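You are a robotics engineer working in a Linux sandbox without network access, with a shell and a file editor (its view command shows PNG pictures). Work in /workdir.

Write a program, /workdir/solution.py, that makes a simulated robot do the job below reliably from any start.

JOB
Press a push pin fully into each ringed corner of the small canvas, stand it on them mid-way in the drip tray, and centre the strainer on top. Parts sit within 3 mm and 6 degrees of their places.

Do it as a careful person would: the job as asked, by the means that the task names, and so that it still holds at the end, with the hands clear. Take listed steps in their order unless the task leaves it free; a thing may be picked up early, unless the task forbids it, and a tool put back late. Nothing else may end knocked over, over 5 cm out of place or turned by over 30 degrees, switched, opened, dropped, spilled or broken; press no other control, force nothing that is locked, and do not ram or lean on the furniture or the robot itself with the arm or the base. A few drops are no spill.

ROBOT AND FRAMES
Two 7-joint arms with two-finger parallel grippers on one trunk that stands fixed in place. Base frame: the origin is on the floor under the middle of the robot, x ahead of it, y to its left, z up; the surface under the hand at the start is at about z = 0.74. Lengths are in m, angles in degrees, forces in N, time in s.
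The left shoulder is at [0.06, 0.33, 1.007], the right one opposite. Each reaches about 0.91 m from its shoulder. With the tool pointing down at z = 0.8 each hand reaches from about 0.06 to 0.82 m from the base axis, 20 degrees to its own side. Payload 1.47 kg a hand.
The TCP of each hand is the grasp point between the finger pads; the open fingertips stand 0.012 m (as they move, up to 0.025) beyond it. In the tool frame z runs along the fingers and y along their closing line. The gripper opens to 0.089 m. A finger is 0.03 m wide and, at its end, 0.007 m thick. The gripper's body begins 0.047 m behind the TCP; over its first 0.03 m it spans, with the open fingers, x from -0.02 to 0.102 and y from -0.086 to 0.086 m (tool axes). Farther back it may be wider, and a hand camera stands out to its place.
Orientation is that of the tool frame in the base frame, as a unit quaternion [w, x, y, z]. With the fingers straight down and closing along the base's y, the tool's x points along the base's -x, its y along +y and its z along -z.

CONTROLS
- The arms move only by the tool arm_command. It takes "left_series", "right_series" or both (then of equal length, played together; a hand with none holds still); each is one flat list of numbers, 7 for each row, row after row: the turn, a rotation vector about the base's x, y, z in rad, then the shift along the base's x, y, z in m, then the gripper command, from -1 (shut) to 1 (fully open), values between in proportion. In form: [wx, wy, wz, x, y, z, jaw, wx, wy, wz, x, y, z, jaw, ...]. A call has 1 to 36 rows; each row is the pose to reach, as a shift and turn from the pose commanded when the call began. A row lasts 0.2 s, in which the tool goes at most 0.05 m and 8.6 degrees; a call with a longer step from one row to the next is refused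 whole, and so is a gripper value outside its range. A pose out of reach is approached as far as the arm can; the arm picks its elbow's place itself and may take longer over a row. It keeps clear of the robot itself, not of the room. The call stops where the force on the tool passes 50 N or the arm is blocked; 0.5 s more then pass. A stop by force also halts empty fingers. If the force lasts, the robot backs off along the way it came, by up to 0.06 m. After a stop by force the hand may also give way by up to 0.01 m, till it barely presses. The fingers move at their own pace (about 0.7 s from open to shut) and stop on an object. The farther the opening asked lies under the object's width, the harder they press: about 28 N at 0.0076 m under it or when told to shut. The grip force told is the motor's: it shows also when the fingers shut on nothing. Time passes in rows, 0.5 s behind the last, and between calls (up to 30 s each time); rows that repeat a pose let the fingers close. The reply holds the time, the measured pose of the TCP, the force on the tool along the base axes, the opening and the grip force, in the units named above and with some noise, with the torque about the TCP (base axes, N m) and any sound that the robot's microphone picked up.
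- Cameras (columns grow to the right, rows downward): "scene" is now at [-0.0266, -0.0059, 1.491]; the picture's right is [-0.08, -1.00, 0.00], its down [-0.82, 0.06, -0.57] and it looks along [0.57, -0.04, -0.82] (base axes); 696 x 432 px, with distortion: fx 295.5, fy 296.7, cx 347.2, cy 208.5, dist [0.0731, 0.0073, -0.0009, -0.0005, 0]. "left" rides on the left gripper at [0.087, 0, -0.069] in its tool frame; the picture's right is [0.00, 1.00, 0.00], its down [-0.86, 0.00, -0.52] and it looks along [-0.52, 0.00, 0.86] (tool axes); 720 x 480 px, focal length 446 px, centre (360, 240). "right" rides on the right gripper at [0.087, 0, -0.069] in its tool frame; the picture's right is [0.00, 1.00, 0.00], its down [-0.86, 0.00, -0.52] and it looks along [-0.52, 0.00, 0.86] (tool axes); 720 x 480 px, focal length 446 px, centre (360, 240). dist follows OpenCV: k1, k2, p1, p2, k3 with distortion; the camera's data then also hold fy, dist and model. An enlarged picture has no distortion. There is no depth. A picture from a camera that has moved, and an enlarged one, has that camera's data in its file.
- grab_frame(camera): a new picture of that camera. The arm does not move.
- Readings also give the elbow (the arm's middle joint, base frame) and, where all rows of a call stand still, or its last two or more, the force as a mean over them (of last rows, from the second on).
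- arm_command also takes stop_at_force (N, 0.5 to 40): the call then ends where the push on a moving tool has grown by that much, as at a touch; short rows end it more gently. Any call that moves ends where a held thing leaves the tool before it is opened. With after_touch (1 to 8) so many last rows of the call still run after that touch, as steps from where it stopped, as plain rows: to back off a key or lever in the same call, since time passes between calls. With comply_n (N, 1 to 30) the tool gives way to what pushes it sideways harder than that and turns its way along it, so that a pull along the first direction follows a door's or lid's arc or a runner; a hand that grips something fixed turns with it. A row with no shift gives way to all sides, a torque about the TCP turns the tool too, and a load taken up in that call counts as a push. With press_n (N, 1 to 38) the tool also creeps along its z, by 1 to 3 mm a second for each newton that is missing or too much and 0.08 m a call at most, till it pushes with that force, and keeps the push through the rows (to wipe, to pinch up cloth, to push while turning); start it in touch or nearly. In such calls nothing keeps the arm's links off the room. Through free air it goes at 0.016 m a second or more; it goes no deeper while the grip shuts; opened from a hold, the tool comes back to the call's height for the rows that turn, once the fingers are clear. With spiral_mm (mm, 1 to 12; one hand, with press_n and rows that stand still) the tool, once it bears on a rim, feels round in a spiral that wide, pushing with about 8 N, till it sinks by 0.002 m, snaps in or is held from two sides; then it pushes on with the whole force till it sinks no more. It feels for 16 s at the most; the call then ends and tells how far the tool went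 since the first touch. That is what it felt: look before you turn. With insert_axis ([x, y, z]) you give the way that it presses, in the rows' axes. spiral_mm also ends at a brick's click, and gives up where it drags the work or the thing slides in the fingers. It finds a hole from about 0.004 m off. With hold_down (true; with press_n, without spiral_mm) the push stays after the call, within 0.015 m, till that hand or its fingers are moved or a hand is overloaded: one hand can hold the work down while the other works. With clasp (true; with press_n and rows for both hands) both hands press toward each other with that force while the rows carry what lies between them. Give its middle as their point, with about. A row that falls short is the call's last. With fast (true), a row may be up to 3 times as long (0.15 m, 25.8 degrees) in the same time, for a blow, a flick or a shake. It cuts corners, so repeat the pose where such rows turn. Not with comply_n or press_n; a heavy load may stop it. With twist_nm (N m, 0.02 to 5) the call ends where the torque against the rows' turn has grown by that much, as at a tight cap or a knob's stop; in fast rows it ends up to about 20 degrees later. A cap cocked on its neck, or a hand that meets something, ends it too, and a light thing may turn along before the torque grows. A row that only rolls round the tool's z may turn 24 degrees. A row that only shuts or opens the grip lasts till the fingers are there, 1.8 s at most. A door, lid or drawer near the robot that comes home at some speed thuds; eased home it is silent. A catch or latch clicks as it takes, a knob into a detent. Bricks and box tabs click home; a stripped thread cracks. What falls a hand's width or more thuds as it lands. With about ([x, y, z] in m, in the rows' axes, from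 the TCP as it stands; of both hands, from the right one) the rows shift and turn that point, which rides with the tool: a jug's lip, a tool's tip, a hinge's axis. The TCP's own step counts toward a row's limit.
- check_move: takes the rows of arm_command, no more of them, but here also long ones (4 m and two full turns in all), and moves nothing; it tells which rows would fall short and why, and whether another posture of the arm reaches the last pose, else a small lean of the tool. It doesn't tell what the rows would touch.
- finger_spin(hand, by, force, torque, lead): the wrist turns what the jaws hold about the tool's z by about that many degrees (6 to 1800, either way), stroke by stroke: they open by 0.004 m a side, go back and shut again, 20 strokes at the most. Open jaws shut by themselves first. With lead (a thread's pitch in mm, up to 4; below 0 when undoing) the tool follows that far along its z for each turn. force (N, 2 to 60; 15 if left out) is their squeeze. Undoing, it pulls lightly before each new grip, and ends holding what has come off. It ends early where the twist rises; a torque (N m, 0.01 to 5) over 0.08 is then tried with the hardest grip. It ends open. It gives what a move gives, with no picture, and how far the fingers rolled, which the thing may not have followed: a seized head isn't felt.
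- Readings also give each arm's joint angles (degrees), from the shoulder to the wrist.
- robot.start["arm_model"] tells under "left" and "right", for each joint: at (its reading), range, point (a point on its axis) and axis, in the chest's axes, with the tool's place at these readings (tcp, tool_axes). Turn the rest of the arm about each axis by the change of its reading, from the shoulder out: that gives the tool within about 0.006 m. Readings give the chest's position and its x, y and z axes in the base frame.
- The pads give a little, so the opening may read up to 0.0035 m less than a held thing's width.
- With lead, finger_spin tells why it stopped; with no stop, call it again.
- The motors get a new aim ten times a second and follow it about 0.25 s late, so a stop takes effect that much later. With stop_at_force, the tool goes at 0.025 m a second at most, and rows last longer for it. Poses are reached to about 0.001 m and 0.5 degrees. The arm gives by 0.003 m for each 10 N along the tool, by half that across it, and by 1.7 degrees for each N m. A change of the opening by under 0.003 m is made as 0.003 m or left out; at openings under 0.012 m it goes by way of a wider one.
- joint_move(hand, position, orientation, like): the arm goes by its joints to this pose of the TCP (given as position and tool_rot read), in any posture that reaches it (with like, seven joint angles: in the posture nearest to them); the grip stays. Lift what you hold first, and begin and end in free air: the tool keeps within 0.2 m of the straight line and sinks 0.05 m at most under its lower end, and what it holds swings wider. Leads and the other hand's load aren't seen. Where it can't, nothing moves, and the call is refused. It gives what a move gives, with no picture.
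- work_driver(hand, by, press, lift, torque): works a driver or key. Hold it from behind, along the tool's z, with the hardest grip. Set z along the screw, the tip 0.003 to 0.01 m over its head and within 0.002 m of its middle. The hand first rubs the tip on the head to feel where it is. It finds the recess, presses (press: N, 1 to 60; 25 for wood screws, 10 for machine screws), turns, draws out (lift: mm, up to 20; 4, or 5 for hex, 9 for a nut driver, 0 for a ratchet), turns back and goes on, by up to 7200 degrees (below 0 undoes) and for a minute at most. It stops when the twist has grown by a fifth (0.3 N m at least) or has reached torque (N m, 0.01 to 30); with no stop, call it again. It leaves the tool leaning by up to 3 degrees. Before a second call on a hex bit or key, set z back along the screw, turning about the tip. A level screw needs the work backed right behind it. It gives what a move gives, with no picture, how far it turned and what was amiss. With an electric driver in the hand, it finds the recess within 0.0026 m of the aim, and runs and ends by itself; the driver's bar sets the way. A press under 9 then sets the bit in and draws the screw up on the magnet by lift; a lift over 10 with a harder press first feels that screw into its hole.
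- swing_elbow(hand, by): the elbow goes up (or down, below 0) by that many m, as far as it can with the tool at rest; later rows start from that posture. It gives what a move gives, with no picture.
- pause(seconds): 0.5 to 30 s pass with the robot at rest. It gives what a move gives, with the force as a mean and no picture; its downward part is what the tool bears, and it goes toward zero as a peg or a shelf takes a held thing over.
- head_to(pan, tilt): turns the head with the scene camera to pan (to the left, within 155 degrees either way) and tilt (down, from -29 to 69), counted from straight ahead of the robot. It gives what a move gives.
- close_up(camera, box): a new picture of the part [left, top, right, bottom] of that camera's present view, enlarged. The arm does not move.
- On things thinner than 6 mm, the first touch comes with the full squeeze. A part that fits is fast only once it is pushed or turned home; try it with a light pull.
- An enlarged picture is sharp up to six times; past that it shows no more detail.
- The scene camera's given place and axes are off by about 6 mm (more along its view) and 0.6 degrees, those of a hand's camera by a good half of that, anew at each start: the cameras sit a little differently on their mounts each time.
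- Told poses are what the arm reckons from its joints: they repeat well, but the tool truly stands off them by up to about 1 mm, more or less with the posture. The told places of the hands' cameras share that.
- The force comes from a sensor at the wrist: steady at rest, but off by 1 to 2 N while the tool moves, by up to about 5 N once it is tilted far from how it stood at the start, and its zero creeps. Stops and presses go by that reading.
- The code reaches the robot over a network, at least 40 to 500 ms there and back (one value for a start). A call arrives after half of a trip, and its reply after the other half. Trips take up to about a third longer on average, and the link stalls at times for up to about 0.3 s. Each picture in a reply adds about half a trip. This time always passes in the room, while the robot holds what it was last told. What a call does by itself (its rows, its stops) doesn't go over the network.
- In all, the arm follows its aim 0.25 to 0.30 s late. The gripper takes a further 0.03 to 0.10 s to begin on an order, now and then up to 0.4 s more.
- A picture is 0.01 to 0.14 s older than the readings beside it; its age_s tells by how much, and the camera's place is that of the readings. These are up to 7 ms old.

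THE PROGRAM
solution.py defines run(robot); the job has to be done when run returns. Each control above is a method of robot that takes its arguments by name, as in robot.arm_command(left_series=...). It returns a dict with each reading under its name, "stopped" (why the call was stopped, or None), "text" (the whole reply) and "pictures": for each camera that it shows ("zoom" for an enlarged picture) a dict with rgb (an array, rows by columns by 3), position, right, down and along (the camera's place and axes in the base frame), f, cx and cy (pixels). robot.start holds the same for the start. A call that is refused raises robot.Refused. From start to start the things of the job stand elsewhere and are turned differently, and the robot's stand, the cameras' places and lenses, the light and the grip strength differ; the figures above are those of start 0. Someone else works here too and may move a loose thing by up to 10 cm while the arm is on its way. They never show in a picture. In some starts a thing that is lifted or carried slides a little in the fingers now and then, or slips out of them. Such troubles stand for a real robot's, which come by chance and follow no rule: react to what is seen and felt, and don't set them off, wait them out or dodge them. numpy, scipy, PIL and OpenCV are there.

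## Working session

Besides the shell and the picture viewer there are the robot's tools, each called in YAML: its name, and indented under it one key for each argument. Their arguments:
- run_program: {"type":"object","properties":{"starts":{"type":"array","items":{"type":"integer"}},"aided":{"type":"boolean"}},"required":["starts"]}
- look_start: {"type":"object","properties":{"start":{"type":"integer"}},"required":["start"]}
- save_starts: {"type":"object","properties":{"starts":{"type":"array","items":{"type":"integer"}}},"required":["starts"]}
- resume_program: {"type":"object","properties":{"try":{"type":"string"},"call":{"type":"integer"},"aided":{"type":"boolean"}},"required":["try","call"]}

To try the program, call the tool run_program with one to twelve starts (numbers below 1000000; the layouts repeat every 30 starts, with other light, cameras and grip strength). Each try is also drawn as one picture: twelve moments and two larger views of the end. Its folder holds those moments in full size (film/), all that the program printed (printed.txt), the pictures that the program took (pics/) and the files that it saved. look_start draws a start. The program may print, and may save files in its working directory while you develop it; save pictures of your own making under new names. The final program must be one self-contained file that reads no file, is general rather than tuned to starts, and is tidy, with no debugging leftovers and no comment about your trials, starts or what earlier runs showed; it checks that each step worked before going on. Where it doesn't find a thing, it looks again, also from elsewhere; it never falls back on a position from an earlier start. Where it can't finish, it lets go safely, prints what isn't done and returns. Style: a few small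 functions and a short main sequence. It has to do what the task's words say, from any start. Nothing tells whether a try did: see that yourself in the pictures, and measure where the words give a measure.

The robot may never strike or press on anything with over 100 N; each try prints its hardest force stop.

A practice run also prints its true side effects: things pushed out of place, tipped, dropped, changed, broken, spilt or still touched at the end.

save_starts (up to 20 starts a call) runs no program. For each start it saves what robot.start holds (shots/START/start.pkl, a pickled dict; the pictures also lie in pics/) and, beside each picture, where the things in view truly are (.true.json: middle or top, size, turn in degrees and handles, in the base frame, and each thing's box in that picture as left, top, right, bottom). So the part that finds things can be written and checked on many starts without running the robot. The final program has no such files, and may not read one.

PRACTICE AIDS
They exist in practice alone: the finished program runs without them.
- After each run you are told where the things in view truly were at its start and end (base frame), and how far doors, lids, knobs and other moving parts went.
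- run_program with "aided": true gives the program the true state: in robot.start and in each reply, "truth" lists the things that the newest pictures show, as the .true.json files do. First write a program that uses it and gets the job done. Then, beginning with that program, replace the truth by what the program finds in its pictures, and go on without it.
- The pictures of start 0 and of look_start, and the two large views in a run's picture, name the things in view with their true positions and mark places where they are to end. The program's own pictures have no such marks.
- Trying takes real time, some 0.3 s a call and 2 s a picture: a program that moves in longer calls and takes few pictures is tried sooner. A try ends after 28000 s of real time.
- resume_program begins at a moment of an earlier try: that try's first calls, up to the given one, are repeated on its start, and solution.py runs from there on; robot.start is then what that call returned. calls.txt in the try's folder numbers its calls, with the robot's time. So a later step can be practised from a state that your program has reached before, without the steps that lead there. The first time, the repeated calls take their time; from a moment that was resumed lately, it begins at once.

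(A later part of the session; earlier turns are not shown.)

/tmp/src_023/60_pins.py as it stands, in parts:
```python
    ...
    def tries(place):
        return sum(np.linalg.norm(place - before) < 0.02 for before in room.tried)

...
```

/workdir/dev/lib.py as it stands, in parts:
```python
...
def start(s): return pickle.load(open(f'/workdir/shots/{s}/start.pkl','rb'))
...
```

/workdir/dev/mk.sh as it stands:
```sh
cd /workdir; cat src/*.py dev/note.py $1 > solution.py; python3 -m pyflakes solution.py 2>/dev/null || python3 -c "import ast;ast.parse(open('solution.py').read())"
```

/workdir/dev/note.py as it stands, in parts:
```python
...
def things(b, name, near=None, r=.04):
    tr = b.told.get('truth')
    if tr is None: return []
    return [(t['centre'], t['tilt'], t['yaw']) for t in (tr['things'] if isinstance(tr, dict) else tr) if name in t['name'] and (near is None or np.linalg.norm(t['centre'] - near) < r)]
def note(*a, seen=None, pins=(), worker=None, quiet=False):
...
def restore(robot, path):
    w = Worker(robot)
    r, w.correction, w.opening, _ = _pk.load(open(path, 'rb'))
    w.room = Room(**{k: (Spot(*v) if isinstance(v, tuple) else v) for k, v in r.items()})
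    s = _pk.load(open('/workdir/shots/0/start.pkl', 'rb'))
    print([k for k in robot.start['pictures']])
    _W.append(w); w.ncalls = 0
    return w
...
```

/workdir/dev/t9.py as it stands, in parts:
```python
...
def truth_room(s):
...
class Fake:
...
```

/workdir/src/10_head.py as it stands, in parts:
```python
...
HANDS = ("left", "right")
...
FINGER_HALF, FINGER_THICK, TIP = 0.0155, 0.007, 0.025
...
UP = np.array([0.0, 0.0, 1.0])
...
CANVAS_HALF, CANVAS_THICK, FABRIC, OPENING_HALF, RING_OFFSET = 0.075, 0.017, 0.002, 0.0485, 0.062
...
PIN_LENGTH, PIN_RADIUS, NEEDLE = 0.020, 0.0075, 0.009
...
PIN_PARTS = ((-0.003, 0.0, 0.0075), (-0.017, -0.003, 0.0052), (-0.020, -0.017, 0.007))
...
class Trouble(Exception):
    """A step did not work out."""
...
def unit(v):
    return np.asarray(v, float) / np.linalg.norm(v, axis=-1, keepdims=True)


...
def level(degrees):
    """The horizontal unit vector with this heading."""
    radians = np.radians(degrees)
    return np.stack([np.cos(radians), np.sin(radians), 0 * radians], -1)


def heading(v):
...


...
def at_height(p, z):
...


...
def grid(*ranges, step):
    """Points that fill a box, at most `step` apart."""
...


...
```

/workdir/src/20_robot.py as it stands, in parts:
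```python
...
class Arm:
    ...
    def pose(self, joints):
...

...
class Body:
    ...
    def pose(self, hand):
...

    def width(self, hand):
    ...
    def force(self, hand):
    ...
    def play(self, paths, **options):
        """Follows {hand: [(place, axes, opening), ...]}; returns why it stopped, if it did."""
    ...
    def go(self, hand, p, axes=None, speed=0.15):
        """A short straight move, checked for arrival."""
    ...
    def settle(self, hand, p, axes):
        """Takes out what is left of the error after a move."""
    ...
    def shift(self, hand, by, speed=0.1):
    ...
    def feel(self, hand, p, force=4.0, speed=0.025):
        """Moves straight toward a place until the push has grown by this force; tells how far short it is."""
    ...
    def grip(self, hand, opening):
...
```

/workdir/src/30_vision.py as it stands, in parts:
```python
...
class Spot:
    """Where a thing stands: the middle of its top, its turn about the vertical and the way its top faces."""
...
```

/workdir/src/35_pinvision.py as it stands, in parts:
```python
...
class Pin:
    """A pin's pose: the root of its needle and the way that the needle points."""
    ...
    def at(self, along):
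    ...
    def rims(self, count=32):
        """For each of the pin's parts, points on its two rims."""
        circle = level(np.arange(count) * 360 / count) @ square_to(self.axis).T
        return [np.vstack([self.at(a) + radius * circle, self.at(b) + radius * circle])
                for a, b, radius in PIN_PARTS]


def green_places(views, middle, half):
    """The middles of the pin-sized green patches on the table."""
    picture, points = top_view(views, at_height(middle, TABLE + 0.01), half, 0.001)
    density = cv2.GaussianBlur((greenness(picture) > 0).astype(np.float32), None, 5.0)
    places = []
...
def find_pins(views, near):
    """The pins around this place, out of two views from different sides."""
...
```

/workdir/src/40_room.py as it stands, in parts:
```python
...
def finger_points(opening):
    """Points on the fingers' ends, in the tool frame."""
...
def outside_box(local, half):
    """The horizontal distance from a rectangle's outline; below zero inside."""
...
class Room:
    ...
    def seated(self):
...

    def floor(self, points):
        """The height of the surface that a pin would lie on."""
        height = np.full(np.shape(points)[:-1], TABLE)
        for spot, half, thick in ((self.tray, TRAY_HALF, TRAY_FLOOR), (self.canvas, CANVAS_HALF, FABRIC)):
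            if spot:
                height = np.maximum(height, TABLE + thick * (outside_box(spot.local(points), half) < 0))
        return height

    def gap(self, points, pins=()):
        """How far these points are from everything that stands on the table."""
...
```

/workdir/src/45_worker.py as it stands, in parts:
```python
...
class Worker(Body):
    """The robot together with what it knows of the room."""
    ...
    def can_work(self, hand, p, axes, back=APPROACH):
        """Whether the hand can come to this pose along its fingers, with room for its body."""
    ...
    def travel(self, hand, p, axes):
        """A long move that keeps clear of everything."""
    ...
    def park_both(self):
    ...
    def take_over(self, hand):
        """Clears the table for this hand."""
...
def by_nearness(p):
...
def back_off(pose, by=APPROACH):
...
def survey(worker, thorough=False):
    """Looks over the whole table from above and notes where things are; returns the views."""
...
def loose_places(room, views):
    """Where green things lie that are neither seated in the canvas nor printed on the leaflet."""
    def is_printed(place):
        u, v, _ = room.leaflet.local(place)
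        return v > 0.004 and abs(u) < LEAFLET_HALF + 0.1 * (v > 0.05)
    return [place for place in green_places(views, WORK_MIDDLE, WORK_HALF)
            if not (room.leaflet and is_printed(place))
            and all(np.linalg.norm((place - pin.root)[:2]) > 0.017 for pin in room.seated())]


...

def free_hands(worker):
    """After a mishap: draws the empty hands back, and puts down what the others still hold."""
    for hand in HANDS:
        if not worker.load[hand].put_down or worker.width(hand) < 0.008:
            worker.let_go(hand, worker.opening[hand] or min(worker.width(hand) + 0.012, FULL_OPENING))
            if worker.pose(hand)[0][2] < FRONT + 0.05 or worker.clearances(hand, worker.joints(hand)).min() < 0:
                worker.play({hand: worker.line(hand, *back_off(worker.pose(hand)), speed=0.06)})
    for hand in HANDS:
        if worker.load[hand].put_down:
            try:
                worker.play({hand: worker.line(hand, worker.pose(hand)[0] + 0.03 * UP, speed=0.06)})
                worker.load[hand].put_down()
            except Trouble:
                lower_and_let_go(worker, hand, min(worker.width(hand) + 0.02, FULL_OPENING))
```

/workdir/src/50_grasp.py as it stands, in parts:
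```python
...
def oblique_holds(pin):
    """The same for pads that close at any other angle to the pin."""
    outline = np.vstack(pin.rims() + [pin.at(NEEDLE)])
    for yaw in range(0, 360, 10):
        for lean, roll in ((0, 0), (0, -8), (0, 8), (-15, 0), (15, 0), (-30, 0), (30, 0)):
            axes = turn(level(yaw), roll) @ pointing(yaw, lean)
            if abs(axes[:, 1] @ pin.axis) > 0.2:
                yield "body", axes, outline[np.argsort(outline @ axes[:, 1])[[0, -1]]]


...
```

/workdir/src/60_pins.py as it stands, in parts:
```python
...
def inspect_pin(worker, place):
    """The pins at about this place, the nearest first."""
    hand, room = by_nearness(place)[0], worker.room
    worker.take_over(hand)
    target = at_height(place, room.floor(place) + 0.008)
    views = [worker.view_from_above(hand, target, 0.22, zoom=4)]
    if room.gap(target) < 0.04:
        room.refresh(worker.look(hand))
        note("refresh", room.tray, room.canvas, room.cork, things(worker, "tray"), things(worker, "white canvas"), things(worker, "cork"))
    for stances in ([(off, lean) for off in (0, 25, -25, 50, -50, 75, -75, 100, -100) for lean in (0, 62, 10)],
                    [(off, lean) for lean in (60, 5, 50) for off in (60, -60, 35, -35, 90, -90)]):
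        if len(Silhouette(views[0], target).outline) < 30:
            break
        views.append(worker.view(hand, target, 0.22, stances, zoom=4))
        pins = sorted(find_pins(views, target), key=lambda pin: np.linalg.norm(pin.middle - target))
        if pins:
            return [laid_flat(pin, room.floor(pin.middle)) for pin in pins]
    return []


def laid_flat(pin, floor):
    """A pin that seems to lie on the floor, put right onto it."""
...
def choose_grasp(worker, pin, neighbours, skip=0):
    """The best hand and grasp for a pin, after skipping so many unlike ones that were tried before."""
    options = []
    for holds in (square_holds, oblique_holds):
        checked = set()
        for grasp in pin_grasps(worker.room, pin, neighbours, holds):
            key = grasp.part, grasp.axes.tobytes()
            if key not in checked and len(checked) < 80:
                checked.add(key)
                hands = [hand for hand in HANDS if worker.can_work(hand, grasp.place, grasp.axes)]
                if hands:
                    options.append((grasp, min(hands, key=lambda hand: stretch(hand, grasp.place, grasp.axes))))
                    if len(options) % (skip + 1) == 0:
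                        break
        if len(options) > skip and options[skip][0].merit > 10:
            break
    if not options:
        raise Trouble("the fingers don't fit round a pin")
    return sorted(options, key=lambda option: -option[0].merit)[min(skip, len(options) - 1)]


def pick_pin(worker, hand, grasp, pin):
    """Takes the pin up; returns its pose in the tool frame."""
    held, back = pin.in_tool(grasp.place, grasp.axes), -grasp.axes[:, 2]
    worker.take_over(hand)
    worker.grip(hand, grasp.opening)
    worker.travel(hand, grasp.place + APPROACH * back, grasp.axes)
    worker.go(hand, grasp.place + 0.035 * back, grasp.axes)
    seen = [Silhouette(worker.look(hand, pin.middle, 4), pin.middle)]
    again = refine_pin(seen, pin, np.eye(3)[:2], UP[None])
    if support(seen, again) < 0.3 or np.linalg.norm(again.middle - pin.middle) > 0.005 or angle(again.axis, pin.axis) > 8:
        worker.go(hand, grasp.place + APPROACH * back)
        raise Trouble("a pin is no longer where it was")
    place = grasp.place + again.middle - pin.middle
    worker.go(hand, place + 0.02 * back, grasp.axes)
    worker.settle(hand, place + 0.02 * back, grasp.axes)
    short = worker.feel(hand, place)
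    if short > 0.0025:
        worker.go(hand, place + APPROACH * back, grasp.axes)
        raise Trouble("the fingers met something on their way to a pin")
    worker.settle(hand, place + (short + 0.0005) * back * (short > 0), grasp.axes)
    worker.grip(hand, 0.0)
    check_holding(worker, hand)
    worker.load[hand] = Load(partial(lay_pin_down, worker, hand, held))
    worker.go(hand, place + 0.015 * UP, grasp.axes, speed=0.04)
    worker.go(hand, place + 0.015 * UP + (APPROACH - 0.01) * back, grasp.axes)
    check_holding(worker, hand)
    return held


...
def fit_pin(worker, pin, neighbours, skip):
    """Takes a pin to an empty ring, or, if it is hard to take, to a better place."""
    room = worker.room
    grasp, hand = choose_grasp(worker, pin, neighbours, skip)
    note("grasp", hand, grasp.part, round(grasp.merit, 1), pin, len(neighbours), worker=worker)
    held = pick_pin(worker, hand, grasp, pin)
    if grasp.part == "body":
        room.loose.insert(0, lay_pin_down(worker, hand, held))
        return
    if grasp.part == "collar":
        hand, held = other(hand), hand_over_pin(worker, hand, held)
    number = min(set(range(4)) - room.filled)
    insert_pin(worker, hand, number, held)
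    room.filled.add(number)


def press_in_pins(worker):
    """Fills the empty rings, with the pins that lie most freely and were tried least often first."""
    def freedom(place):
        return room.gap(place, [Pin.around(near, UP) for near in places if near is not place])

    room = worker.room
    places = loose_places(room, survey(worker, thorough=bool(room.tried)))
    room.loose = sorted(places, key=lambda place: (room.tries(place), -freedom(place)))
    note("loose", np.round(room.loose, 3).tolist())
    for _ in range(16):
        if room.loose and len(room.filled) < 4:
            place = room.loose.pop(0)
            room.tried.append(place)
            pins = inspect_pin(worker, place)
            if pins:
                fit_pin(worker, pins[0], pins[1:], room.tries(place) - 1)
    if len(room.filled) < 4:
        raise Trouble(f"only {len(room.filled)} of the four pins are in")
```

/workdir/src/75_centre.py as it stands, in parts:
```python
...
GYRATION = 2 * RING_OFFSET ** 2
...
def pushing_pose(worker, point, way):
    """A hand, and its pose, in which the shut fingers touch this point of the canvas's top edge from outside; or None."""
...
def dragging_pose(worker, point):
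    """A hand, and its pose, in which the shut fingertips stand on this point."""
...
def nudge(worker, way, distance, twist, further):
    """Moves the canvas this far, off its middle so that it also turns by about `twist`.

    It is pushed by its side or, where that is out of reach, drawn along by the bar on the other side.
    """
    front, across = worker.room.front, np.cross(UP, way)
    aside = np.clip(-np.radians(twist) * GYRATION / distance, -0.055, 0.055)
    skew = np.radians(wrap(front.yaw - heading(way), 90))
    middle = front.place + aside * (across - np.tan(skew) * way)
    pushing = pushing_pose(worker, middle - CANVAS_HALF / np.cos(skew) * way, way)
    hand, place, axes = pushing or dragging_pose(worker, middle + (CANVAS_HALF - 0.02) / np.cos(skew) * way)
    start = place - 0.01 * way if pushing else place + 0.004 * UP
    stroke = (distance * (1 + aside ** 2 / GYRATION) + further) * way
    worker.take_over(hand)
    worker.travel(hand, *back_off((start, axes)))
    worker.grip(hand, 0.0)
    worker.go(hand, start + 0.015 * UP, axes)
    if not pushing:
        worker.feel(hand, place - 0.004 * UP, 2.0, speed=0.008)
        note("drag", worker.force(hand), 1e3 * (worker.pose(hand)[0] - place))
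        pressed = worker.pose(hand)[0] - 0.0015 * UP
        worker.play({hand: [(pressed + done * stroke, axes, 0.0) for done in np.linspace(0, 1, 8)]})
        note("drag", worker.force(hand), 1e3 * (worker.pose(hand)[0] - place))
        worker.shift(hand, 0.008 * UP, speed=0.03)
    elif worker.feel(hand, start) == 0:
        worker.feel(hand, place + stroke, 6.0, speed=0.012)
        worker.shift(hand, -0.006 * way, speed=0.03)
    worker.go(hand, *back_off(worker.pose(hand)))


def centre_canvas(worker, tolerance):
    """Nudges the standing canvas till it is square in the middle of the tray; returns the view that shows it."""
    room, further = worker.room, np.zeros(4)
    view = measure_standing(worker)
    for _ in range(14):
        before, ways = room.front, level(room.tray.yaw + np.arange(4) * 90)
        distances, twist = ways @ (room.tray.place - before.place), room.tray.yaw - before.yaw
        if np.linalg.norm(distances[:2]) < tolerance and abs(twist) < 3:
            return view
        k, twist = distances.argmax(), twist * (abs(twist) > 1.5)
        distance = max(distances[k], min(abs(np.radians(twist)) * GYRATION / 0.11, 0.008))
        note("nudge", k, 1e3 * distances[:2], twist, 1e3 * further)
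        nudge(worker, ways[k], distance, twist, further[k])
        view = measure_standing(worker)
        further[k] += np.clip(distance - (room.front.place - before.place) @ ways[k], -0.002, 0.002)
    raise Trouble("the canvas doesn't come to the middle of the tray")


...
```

View /workdir/dev/m.png

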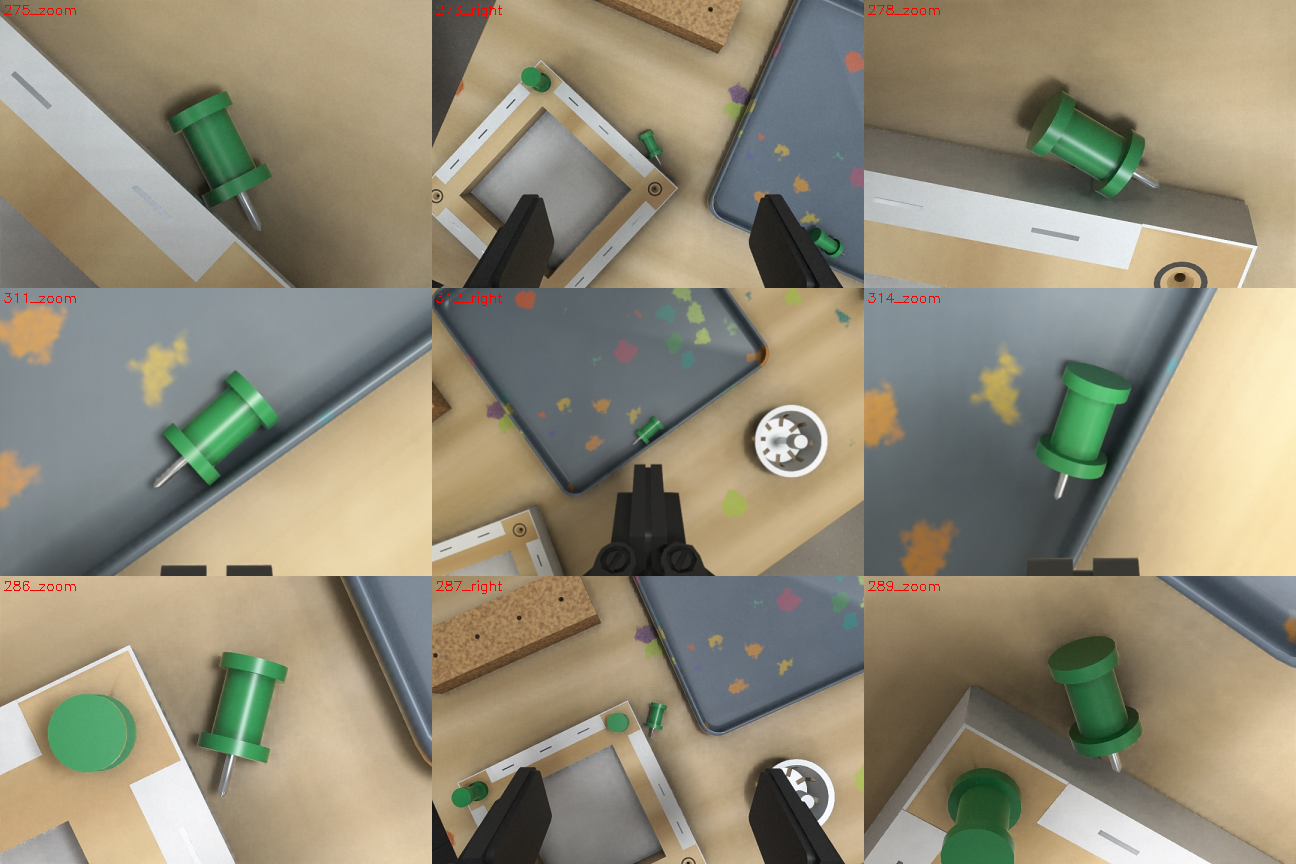

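```bash
cd /workdir && python3 - <<'E'
p='src/50_grasp.py'; s=open(p).read()
s=s.replace("""    outline = np.vstack(pin.rims() + [pin.at(NEEDLE)])
    for yaw in range(0, 360, 10):""","""    outline = pin.outline()
    for yaw in range(0, 360, 10):""")
s+='''

def rolling_ways(room, pin, neighbours):
    """The (place, axes, stroke) with which the shut fingertips can roll this pin toward free space, the best first."""
    outline, ways = pin.outline(), []
    tops = np.array([rim[rim[:, 2].argmax()] for rim in pin.rims()[::2]])
    spots = grid((-0.008, 0.008), (-0.004, 0.004), (0, 0), step=0.002)
    for stroke in 0.014 * level(np.arange(0, 360, 30.0)):
        rolled = (stroke + (stroke @ pin.axis) * pin.axis) / 2
        gain = room.gap(outline + rolled, neighbours).min() - room.gap(outline, neighbours).min()
        for axes, top in product(map(pointing, range(0, 360, 15)), tops[tops[:, 2] > tops[:, 2].max() - 0.002]):
            places = at_height(top, outline[:, 2].max() + TIP) - spots @ axes.T
            fingers = places[:, None] + finger_points(0.0) @ axes.T - 0.002 * UP
            free = np.minimum(*(room.gap(fingers + by, neighbours).min(1) for by in (0, stroke)))
            under = -np.maximum(*(outside_box(spots + by @ axes, (0.0115, FINGER_THICK)) for by in (0 * stroke, rolled - stroke)))
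            merits = np.minimum(np.minimum(free, under), 0.002)
            if gain > 0.001 and merits.max() > 0:
                ways.append((3 * merits.max() + gain, places[merits.argmax()], axes, stroke))
    return [way[1:] for way in sorted(ways, key=lambda way: -way[0])]
'''
open(p,'w').write(s)
p='src/35_pinvision.py'; s=open(p).read()
s=s.replace('''                for a, b, radius in PIN_PARTS]


def green_places''','''                for a, b, radius in PIN_PARTS]

    def outline(self):
        return np.vstack(self.rims() + [self.at(NEEDLE)])


def green_places''')
open(p,'w').write(s)

p='src/45_worker.py'; s=open(p).read()
s=s.replace('''def free_hands(worker):''','''def poise(worker, hand, place, axes):
    """Brings the shut fingers to a little above this place."""
    worker.take_over(hand)
    worker.travel(hand, *back_off((place, axes)))
    worker.grip(hand, 0.0)
    worker.go(hand, place + 0.015 * UP, axes)


def drag(worker, hand, place, axes, stroke):
    """Sets the shut fingertips lightly on something and draws it along."""
    poise(worker, hand, place, axes)
    worker.settle(hand, place + 0.015 * UP, axes)
    worker.feel(hand, place - 0.004 * UP, 2.0, speed=0.008)
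    note("drag", worker.force(hand), 1e3 * (worker.pose(hand)[0] - place))
    pressed = worker.pose(hand)[0] - 0.0015 * UP
    worker.play({hand: [(pressed + done * stroke, axes, 0.0) for done in np.linspace(0, 1, 8)]})
    note("drag", worker.force(hand), 1e3 * (worker.pose(hand)[0] - place))
    worker.shift(hand, 0.008 * UP, speed=0.03)
    worker.go(hand, *back_off(worker.pose(hand)))


def free_hands(worker):''')
open(p,'w').write(s)

p='src/75_centre.py'; s=open(p).read()
a=s.index("    pushing = pushing_pose("); b=s.index("def centre_canvas")
s=s[:a]+'''    stroke = (distance * (1 + aside ** 2 / GYRATION) + further) * way
    pushing = pushing_pose(worker, middle - CANVAS_HALF / np.cos(skew) * way, way)
    if not pushing:
        return drag(worker, *dragging_pose(worker, middle + (CANVAS_HALF - 0.02) / np.cos(skew) * way), stroke)
    hand, place, axes = pushing
    poise(worker, hand, place - 0.01 * way, axes)
    if worker.feel(hand, place - 0.01 * way) == 0:
        worker.feel(hand, place + stroke, 6.0, speed=0.012)
        worker.shift(hand, -0.006 * way, speed=0.03)
    worker.go(hand, *back_off(worker.pose(hand)))


'''+s[b:]
open(p,'w').write(s)

p='src/60_pins.py'; s=open(p).read()
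s=s.replace('''    """The best hand and grasp for a pin, after skipping so many unlike ones that were tried before."""''','''    """The best grasp and hand for a pin, after skipping so many unlike ones that were tried before; or None."""''')
s=s.replace('''    if not options:
        raise Trouble("the fingers don't fit round a pin")
    return sorted(options, key=lambda option: -option[0].merit)[min(skip, len(options) - 1)]
''','''    return sorted(options, key=lambda option: -option[0].merit)[skip] if len(options) > skip else None


def roll_pin(worker, pin, neighbours):
    """Rolls a pin away from what it lies against; returns about where it is then."""
    for place, axes, stroke in rolling_ways(worker.room, pin, neighbours)[:60]:
        for hand in by_nearness(place):
            if worker.can_work(hand, place, axes):
                note("roll", hand, pin, stroke, heading(axes[:, 0]))
                drag(worker, hand, place, axes, stroke)
                return pin.middle + stroke / 2
    raise Trouble("the fingers can't get at a pin")
''')
s=s.replace('''    grasp, hand = choose_grasp(worker, pin, neighbours, skip)
''','''    choice = choose_grasp(worker, pin, neighbours, skip)
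    if not choice:
        room.loose.insert(0, roll_pin(worker, pin, neighbours))
        return
    grasp, hand = choice
''')
s=s.replace("room.tries(place) - 1)","(room.tries(place) - 1) % 3)")
open(p,'w').write(s)
E
cat > dev/t45.py <<'E'
exec(open("/workdir/dev/t15.py").read().split("\nif __name__")[0])
for s,canvas,tray,root,ax,filled in ((0,Spot(np.array([.4151,.0256,.757]),25.5),Spot(np.array([.6757,-.0364,.753]),45.1),[.5098,.022,.7475],[.05,-1,.03],{0}),
   (2,Spot(np.array([.4769,-.0919,.757]),75.8),Spot(np.array([.7051,.0511,.753]),.4),[.6807,-.0427,.7515],[-.99,-.12,.03],{0}),
   (7,Spot(np.array([.4815,-.0239,.757]),1.4),Spot(np.array([.705,.1012,.753]),-.3),[.5644,.0251,.7475],[-.62,-.78,.03],{0,1,2})):
    w=Worker(Fake(start(s))); w.n=0; w.room=r=truth_room(s); r.canvas=canvas; r.tray=tray; r.filled=filled; w.park_both()
    pin=Pin(np.array(root),unit(ax)); t0=time.time()
    for k in range(3):
        g=choose_grasp(w,pin,[],0); print(s,k,'gap',r.gap(pin.outline()).min().round(4),g and (g[0].part,round(g[0].merit,1),g[1]),f'{time.time()-t0:.1f}')
        ways=rolling_ways(r,pin,[]); 
        if not ways: print('none'); break
        p,a,st=ways[0]; print(len(ways),p,heading(a[:,0]).round(),st,f'{time.time()-t0:.1f}')
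        pin=Pin(pin.root+(st+(st@pin.axis)*pin.axis)/2*[1,1,0],pin.axis)
E
python3 dev/t45.py
```

```text
0 0 gap 0.002 ('body', np.float64(3.2), 'left') 0.5
218 [0.5109 0.0432 0.78  ] 0.0 [0.0121 0.007  0.    ] 2.4
0 1 gap 0.0102 ('body', np.float64(9.9), 'left') 2.9
288 [0.5177 0.0289 0.78  ] 0.0 [0.0121 0.007  0.    ] 4.9
0 2 gap 0.0184 ('body', np.float64(10.7), 'left') 5.1
288 [0.5236 0.0316 0.78  ] 0.0 [0.0121 0.007  0.    ] 7.5
2 0 gap -0.0021 None 0.7
240 [ 0.6889 -0.0467  0.784 ] 0.0 [0.    0.014 0.   ] 2.9
2 1 gap 0.005 ('body', np.float64(9.3), 'right') 3.4
240 [ 0.6898 -0.0396  0.784 ] 0.0 [0.    0.014 0.   ] 5.4
2 2 gap 0.0121 ('body', np.float64(10.0), 'right') 6.0
240 [ 0.6906 -0.0325  0.784 ] 0.0 [0.    0.014 0.   ] 8.0
7 0 gap 0.0033 ('body', np.float64(1.4), 'left') 0.5
224 [0.5714 0.0361 0.78  ] 60.0 [ 0.0121 -0.007   0.    ] 3.3
7 1 gap 0.0099 ('body', np.float64(9.2), 'left') 3.9
none
```

```bash
cd /workdir && python3 - <<'E'
p='src/60_pins.py'; s=open(p).read()
a=s.index("def roll_pin"); b=s.index("def pick_pin")
s=s[:a]+'''def choose_rolling(worker, pin, neighbours):
    """The best (hand, place, axes, stroke) for rolling a pin away from what it lies against, or None."""
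    ways = ((hand, *way) for way in rolling_ways(worker.room, pin, neighbours)[:60] for hand in by_nearness(way[0]))
    return next((way for way in ways if worker.can_work(*way[:3])), None)


'''+s[b:]
s=s.replace('''    choice = choose_grasp(worker, pin, neighbours, skip)
    if not choice:
        room.loose.insert(0, roll_pin(worker, pin, neighbours))
        return
    grasp, hand = choice
''','''    grasp, hand = choose_grasp(worker, pin, neighbours, skip)
    rolling = (not grasp or grasp.merit < 5 and not skip) and choose_rolling(worker, pin, neighbours)
    if rolling:
        note("roll", pin, *rolling[:2], rolling[3])
        drag(worker, *rolling)
        room.loose.insert(0, pin.middle + rolling[-1] / 2)
        return
    if not grasp:
        raise Trouble("the fingers can't get at a pin")
''')
s=s.replace('''after skipping so many unlike ones that were tried before; or None."""''','''if any, after skipping so many unlike ones that were tried before."""''')
s=s.replace("[skip] if len(options) > skip else None","[skip] if len(options) > skip else (None, None)")
open(p,'w').write(s)
E
cat > dev/f17.py <<'E'
MAXT = 1
def run(robot):
    src, filled = open('/workdir/dev/resume_from').read().split()
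    w = restore(robot, f'/workdir/runs/{src}/ready.pkl')
    s = _pk.load(open('/workdir/shots/9/start.pkl', 'rb'))
    robot.start['pictures'] = {**s['pictures'], **robot.start['pictures']}
    w.opening = {h: w.width(h) for h in HANDS}
    w.room.filled = set(range(int(filled)))
    global pick_pin
    _pp = pick_pin
    def pick_pin(*a):
        _pp(*a); note('PICKED'); raise SystemExit
    x = np.array(eval(open('/workdir/dev/target').read()))
    survey(w)
    w.room.loose = [x]
    for k in range(4):
        place = w.room.loose.pop(0); w.room.tried.append(place)
        pins = inspect_pin(w, place); note('pin', pins[0], things(w, 'pin', place))
        fit_pin(w, pins[0], pins[1:], (w.room.tries(place) - 1) % 3)
E
echo "045_start30 1" > dev/resume_from; echo "[.508,.031,.75]" > dev/target; sh dev/mk.sh dev/f17.py
```

```text
(no output)
```

resume_program:
  try: "045_start30"
  call: 234
  aided: true

```text
start 30: the program ran to its end; ended at 422 s after 48 calls; force stops 0; side effects: push pin on the floor; push pin is still touched; picture: runs/046_start30/film.png
truly, at the start (base frame, m): small white canvas middle [0.416, 0.024, 0.748], turned -154.0 degrees; pouring strainer middle [0.657, -0.296, 0.757], turned 119.0 degrees; large push pin middle [0.692, 0.063, 0.751], turned 120.0 degrees; large push pin middle [0.614, -0.099, 0.751], turned -146.0 degrees; large push pin middle [0.635, 0.179, 0.747], turned 140.0 degrees; large push pin middle [0.513, 0.114, 0.747], turned -121.0 degrees; cork block middle [0.553, 0.15, 0.75], turned -45.0 degrees
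truly, at the end (base frame, m): small white canvas middle [0.416, 0.025, 0.748], turned -154.0 degrees; pouring strainer middle [0.657, -0.296, 0.757], turned 119.0 degrees; large push pin middle [0.173, -0.236, 0.007], turned -137.0 degrees; large push pin middle [0.614, -0.099, 0.751], turned -146.0 degrees; large push pin middle [0.445, 0.108, 0.763], turned -11.0 degrees; large push pin middle [0.518, 0.027, 0.814], turned -162.0 degrees; cork block middle [0.553, 0.15, 0.75], turned -45.0 degrees; drip tray middle [0.677, -0.038, 0.747], turned -45.0 degrees; canvas leaflet middle [0.863, 0.208, 0.873], turned -48.0 degrees; medium divider middle [0.822, -0.246, 0.775], turned -45.0 degrees; short divider middle [0.799, -0.269, 0.775], turned -45.0 degrees; short divider middle [0.844, -0.223, 0.775], turned -45.0 degrees; medium divider middle [0.776, -0.291, 0.775], turned -45.0 degrees; slotted block middle [0.822, -0.246, 0.751], turned -45.0 degrees; long divider middle [0.867, -0.201, 0.775], turned -45.0 degrees
['left']
```

```bash
cd /workdir && cut -c1-200 runs/046_start30/log.txt; echo "045_start32 3" > dev/resume_from; echo "[.69,-.043,.75]" > dev/target
```

```text
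[12 367s r200] survey Spot([415.5  25. ],25.5) None None Spot([675.4 -36.5],45.1) Spot([ 656.1 -295.8],0.0) Spot([553.1 150.6],135.2) Spot([790.4 144.4],-47.6) 4
[16 376s r204] refresh Spot([675.4 -36.5],45.1) Spot([415.2  25.6],25.5) Spot([553.1 150.6],135.2) [([0.677, -0.038, 0.747], 0, -45.0)] [([0.416, 0.025, 0.748], 0, -154.0)] [([0.553, 0.15, 0.75], 0, -
[18 378s r207] pin Pin([508.7  20.6 747.5],[ 0.1  -0.99  0.03]) [([0.509, 0.025, 0.747], 92, 3.0)]
[18 378s r210] roll Pin([508.7  20.6 747.5],[ 0.1  -0.99  0.03]) right [0.503  0.0449 0.78  ] [0.0121 0.007  0.    ]
[25 392s r216] drag [-0.1  0.1 -0.1] [ 0.0235  0.1968 -1.9965]
[26 394s r217] drag [ 0.  -0.1  3.1] [12.8235  8.1968 -1.6965]
[32 401s r222] refresh Spot([675.4 -36.5],45.1) Spot([414.9  25.6],25.5) Spot([550.3 148.7],134.3) [([0.677, -0.038, 0.747], 0, -45.0)] [([0.416, 0.025, 0.748], 0, -154.0)] [([0.553, 0.15, 0.75], 0, -
[34 403s r224] pin Pin([518.8  22.5 747.5],[ 0.27 -0.96  0.03]) [([0.518, 0.027, 0.747], 92, -161.0)]
[34 403s r225] grasp left body 10.0 Pin([518.8  22.5 747.5],[ 0.27 -0.96  0.03]) 0
[48 422s r235] PICKED
```

resume_program:
  try: "045_start32"
  call: 275
  aided: true

```text
start 32: the program ran to its end; ended at 492 s after 41 calls; force stops 0; side effects: push pin is still touched; picture: runs/047_start32/film.png
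truly, at the start (base frame, m): small white canvas middle [0.476, -0.091, 0.748], turned -15.0 degrees; pouring strainer middle [0.778, -0.115, 0.757], turned -131.0 degrees; large push pin middle [0.632, 0.011, 0.751], turned 116.0 degrees; large push pin middle [0.589, 0.067, 0.747], turned 163.0 degrees; large push pin middle [0.579, 0.115, 0.747], turned -31.0 degrees; large push pin middle [0.685, -0.041, 0.751], turned 98.0 degrees; cork block middle [0.485, 0.097, 0.75], turned 0.0 degrees; canvas leaflet middle [0.636, 0.345, 0.873], turned -11.0 degrees; drip tray middle [0.705, 0.052, 0.747], turned 0.0 degrees
truly, at the end (base frame, m): small white canvas middle [0.48, -0.09, 0.748], turned -15.0 degrees; pouring strainer middle [0.778, -0.115, 0.757], turned -131.0 degrees; large push pin middle [0.436, -0.014, 0.763], turned 163.0 degrees; large push pin middle [0.524, -0.166, 0.763], turned 164.0 degrees; large push pin middle [0.404, -0.134, 0.763], turned -49.0 degrees; large push pin middle [0.686, -0.033, 0.816], turned -84.0 degrees; drip tray middle [0.707, 0.051, 0.747], turned 0.0 degrees; cork block middle [0.485, 0.097, 0.75], turned 0.0 degrees; short divider middle [0.955, 0.039, 0.775], turned 0.0 degrees; slotted block middle [0.955, 0.007, 0.751], turned 0.0 degrees; long divider middle [0.955, 0.071, 0.775], turned 0.0 degrees; canvas leaflet middle [0.636, 0.345, 0.873], turned -11.0 degrees; split cup body middle [1.109, 0.037, 0.777], turned 0.0 degrees
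['zoom']
```

```bash
cd /workdir && cut -c1-200 runs/047_start32/log.txt; echo "045_start37 3" > dev/resume_from; echo "[.569,.032,.75]" > dev/target
```

```text
[11 436s r249] survey Spot([481.  -91.1],75.4) None None Spot([704.   51.2],-0.5) Spot([ 777.3 -115.3],0.0) Spot([486.   93.7],180.8) Spot([622.2 251.1],-11.0) 4
[15 447s r254] refresh Spot([705.4  50.9],0.4) Spot([481.  -91.1],75.4) Spot([486.   93.7],180.8) [([0.706, 0.051, 0.747], 0, 0.0)] [([0.48, -0.09, 0.748], 0, -15.0)] [([0.485, 0.097, 0.75], 0, 0.0)]
[17 450s r257] pin Pin([680.8 -42.7 751.5],[-0.99 -0.12  0.03]) [([0.686, -0.042, 0.751], 92, 97.0)]
[17 450s r261] roll Pin([680.8 -42.7 751.5],[-0.99 -0.12  0.03]) right [ 0.689  -0.0467  0.784 ] [0.    0.014 0.   ]
[22 465s r267] drag [0.3 0.2 1. ] [ 0.1006 -0.4916 -2.0965]
[23 467s r269] drag [0.1 0.3 3.4] [-0.1994 13.9084 -2.4965]
[28 472s r273] refresh Spot([705.7  50.8],0.5) Spot([481.  -91.1],75.4) Spot([486.   93.7],180.8) [([0.707, 0.051, 0.747], 0, 0.0)] [([0.48, -0.09, 0.748], 0, -15.0)] [([0.485, 0.097, 0.75], 0, 0.0)]
[30 476s r275] pin Pin([680.5 -33.9 751.5],[-1.   -0.08  0.03]) [([0.686, -0.033, 0.751], 92, -93.0)]
[30 476s r276] grasp right body 9.9 Pin([680.5 -33.9 751.5],[-1.   -0.08  0.03]) 0
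[41 492s r284] PICKED
```

resume_program:
  try: "045_start37"
  call: 251
  aided: true

```text
start 37: the program ran to its end; ended at 433 s after 42 calls; force stops 0; side effects: push pin is still touched; picture: runs/048_start37/film.png
truly, at the start (base frame, m): small white canvas middle [0.477, -0.026, 0.748], turned 2.0 degrees; pouring strainer middle [0.644, -0.068, 0.757], turned -174.0 degrees; large push pin middle [0.561, 0.032, 0.747], turned -43.0 degrees; large push pin middle [0.661, 0.138, 0.751], turned 108.0 degrees; large push pin middle [0.667, -0.14, 0.747], turned 100.0 degrees; large push pin middle [0.673, 0.07, 0.751], turned 109.0 degrees; cork block middle [0.485, 0.147, 0.75], turned 0.0 degrees; canvas leaflet middle [0.602, 0.408, 0.873], turned 5.0 degrees; drip tray middle [0.705, 0.102, 0.747], turned 0.0 degrees
truly, at the end (base frame, m): small white canvas middle [0.482, -0.023, 0.748], turned 2.0 degrees; pouring strainer middle [0.644, -0.068, 0.757], turned -174.0 degrees; large push pin middle [0.586, 0.017, 0.812], turned 150.0 degrees; large push pin middle [0.418, 0.036, 0.763], turned 170.0 degrees; large push pin middle [0.422, -0.088, 0.763], turned -105.0 degrees; large push pin middle [0.542, 0.041, 0.762], turned 118.0 degrees; drip tray middle [0.705, 0.102, 0.747], turned 0.0 degrees; cork block middle [0.485, 0.147, 0.75], turned 0.0 degrees; canvas leaflet middle [0.602, 0.408, 0.873], turned 5.0 degrees
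['zoom']
```

```bash
cd /workdir && cut -c1-200 runs/048_start37/log.txt
```

```text
[11 377s r218] survey Spot([482.7 -24.9],1.6) None None Spot([704.3 101.6],0.3) Spot([643.5 -70.6],0.0) Spot([485.2 144.9],-0.1) Spot([608.  312.5],5.4) 4
[15 386s r224] refresh Spot([705.  101.3],-0.3) Spot([482.2 -23.5],1.6) Spot([482.5 145.6],-0.2) [([0.705, 0.102, 0.747], 0, 0.0)] [([0.482, -0.023, 0.748], 0, 2.0)] [([0.485, 0.147, 0.75], 0, 0.0)]
[17 389s r227] pin Pin([564.3  25.  747.5],[-0.62 -0.78  0.03]) [([0.567, 0.03, 0.747], 92, -37.0), ([0.542, 0.041, 0.762], 0, 118.0)]
[17 389s r232] roll Pin([564.3  25.  747.5],[-0.62 -0.78  0.03]) right [0.575  0.0345 0.78  ] [0.007  0.0121 0.    ]
[24 406s r239] drag [0.  0.  0.3] [ 0.5454 -0.2008 -2.3965]
[25 408s r240] drag [-0.1  0.   2.2] [ 6.9454 12.4992 -2.8965]
[30 413s r244] refresh Spot([705.1 101.2],-0.3) Spot([482.4 -23.5],1.6) Spot([484.  145.9],-0.3) [([0.705, 0.102, 0.747], 0, 0.0)] [([0.482, -0.023, 0.748], 0, 2.0)] [([0.485, 0.147, 0.75], 0, 0.0)]
[32 416s r248] pin Pin([583.8  11.3 747.5],[-0.52 -0.85  0.03]) [([0.587, 0.017, 0.747], 92, 150.0), ([0.542, 0.041, 0.762], 0, 118.0)]
[32 416s r249] grasp left body 9.9 Pin([583.8  11.3 747.5],[-0.52 -0.85  0.03]) 1
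[42 433s r258] PICKED
```

```bash
cd /workdir && python3 - <<'E'
p='src/60_pins.py'; s=open(p).read()
s=s.replace('''        pins = sorted(find_pins(views, target), key=lambda pin: np.linalg.norm(pin.middle - target))
        if pins:
            return [laid_flat(pin, room.floor(pin.middle)) for pin in pins]
''','''        pins = sorted(find_pins(views, target), key=lambda pin: np.linalg.norm(pin.middle - target))
        pins = [laid_flat(pin, room.floor(pin.middle)) for pin in pins if not room.is_seated(pin.middle, 0.01)]
        if pins:
            return pins
''').replace('"""The pins at about this place, the nearest first."""','"""The loose pins at about this place, the nearest first."""')
open(p,'w').write(s)
p='src/40_room.py'; s=open(p).read()
s=s.replace('''    def floor(self, points):''','''    def is_seated(self, place, reach):
        return any(np.linalg.norm((place - pin.root)[:2]) < reach for pin in self.seated())

    def floor(self, points):''')
open(p,'w').write(s)
p='src/45_worker.py'; s=open(p).read()
s=s.replace('''            if not (room.leaflet and is_printed(place))
            and all(np.linalg.norm((place - pin.root)[:2]) > 0.017 for pin in room.seated())]''','''            if not (room.leaflet and is_printed(place) or room.is_seated(place, 0.017))]''')
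open(p,'w').write(s)
E
grep -h TROUBLE runs/0{21,23,28,40,45}_*/log.txt | sed 's/.*TROUBLE //; s/left\|right/X/g' | cut -c1-70 | sort | uniq -c | sort -rn; grep -l -E "ring is not|canvas is no longer" runs/0*/log.txt; for f in runs/0{21,23,28,40,45}_*/log.txt; do grep -h "survey" $f | awk -v f=$f '{gsub(/[\[\]\(\),]/," "); if ($5=="Spot") {if (x!="" && ((x-$6)^2+(y-$7)^2>400) && n<3) print f, x,y,a,"->",$6,$7,$8, $1; x=$6;y=$7;a=$8}}'; done
```

```text
     51 dev drop
     25 the canvas is not to be seen
     23 the fingers can't get under the canvas
     18 the canvas is no longer where it was
     14 the fingers don't fit round a pin
     13 the canvas's side is out of reach
     13 only 3 of the four pins are in
     10 the X hand doesn't hold the canvas
      9 a pin is no longer where it was
      8 the hands find no way to turn the canvas over
      6 the strainer is no longer where it was
      6 the fingers missed the canvas's edge
      6 no pin is where one was seen
      5 the fingers met something on their way to a pin
      5 the X arm was held up on its way (stopped (X hand): the held thing X t
      3 the X hand finds no free way
      3 the X hand did not get to its place (stopped in row 2 (X hand): the ar
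      2 the pin's head doesn't stand out of the fingers
      2 the X hand doesn't hold the strainer
      1 the strainer doesn't stand on the canvas
      1 the hands can't meet
      1 the canvas's edge is out of reach
      1 the X hand did not get to its place (stopped in row 4 (X hand): the he
      1 the X hand did not get to its place (stopped in row 1 (X hand): the he
      1 the X hand did not get to its place (stopped in row 1 (X hand): the ar
      1 the X hand did not get to its place (out of reach)
      1 a pin did not go fully in
runs/023_start10/log.txt
runs/023_start8/log.txt
runs/023_start10/log.txt 389. -86.8 18.3 -> 454.1 -156.6 33.0 442
runs/023_start8/log.txt 369.3 -79.3 87.3 -> 461.3 -103.7 9.6 460
runs/028_start17/log.txt 445.8 6.1 0.4 -> 518.4 48.6 17.2 414
runs/028_start19/log.txt 480.3 -42.2 9.8 -> 517.4 -18. 58.1 356
runs/028_start21/log.txt 431.6 33.6 70.6 -> 514.8 -18.8 88.5 366
runs/028_start23/log.txt 476.3 -44.2 82.5 -> 543.8 -14.5 14.7 388
runs/028_start23/log.txt 543.8 -14.5 14.7 -> 739.1 69.6 52.4 424
runs/028_start24/log.txt 413. -42.4 40.5 -> 571.3 -89.8 13.3 334
runs/028_start24/log.txt 571.3 -89.8 13.3 -> 652.9 -167.8 31.0 370
runs/028_start25/log.txt 391.5 -25.1 83.1 -> 453.5 19.5 76.4 375
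runs/028_start28/log.txt 466. -10. 86.5 -> 648.3 84. 17.0 577
runs/028_start28/log.txt 648.3 84. 17.0 -> 705.1 113.4 53.3 614
runs/028_start29/log.txt 489.7 -37.6 21.5 -> 597.9 -180.1 15.0 369
runs/028_start29/log.txt 597.9 -180.1 15.0 -> 767.6 -125.6 78.7 405
runs/028_start8/log.txt 370.9 -78.9 85.1 -> 450.6 -17.6 14.7 448
runs/028_start9/log.txt 503.6 -17.5 3.0 -> 550.7 38.5 17.2 359
runs/040_start19/log.txt 479.8 -43. 10.4 -> 559.8 12.4 17.2 360
runs/040_start23/log.txt 472. -44.4 82.4 -> 641.8 -41.7 18.6 370
runs/040_start24/log.txt 412.4 -42.1 41.9 -> 604. -80.6 30.4 340
runs/040_start26/log.txt 368.4 -19.8 88.3 -> 432. 7.8 78.0 427
runs/040_start29/log.txt 489.3 -36.9 20.8 -> 701.1 -72.6 -0.0 368
runs/040_start4/log.txt 419.7 12.5 51.3 -> 529.6 -8.8 5.9 385
runs/040_start7/log.txt 481.4 -20.4 2.4 -> 779.8 110.8 53.2 359
```

```bash
cd /workdir && sh dev/mk.sh && cat > dev/res.py <<'E'
import sys,glob,re
for d in sorted(glob.glob(f'/workdir/runs/{sys.argv[1]}_start*'),key=lambda d:int(d.split('start')[-1])):
    L=open(d+'/log.txt').read().split('\n')
    T=[re.sub(r'.*TROUBLE ','',l)[:45] for l in L if 'TROUBLE' in l]
    n=lambda k: sum(('] '+k) in l for l in L)
    print(d.split('/')[-1],L[-2][:22],'grasp',n('grasp'),'roll',n('roll'),'press',n('press'),'nudge',n('nudge'),'str',n('strainer touch'),T)
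E
python3 dev/res.py 045 | cut -c1-150
```

```text
045_start30 [646 994s r856] END grasp 6 roll 0 press 2 nudge 0 str 0 ['a pin is no longer where it was', 'the left arm was held up on its way (stopped
045_start31 [403 638s r537] END grasp 4 roll 0 press 4 nudge 1 str 2 []
045_start32 [534 841s r651] END grasp 7 roll 0 press 4 nudge 7 str 1 ["the fingers don't fit round a pin"]
045_start33 [351 531s r455] END grasp 4 roll 0 press 4 nudge 1 str 1 []
045_start34 [494 667s r568] END grasp 5 roll 0 press 8 nudge 2 str 1 []
045_start35 [342 578s r478] END grasp 4 roll 0 press 4 nudge 0 str 1 []
045_start36 [396 589s r520] END grasp 5 roll 0 press 4 nudge 0 str 1 ['a pin is no longer where it was']
045_start37 [424 624s r537] END grasp 5 roll 0 press 4 nudge 0 str 1 ["the fingers don't fit round a pin"]
045_start38 [402 561s r501] END grasp 5 roll 0 press 4 nudge 1 str 1 []
045_start39 [395 572s r503] END grasp 5 roll 0 press 4 nudge 1 str 1 []
045_start40 [496 726s r593] END grasp 6 roll 0 press 8 nudge 1 str 1 []
045_start41 [393 520s r474] END grasp 5 roll 0 press 4 nudge 1 str 1 []
```

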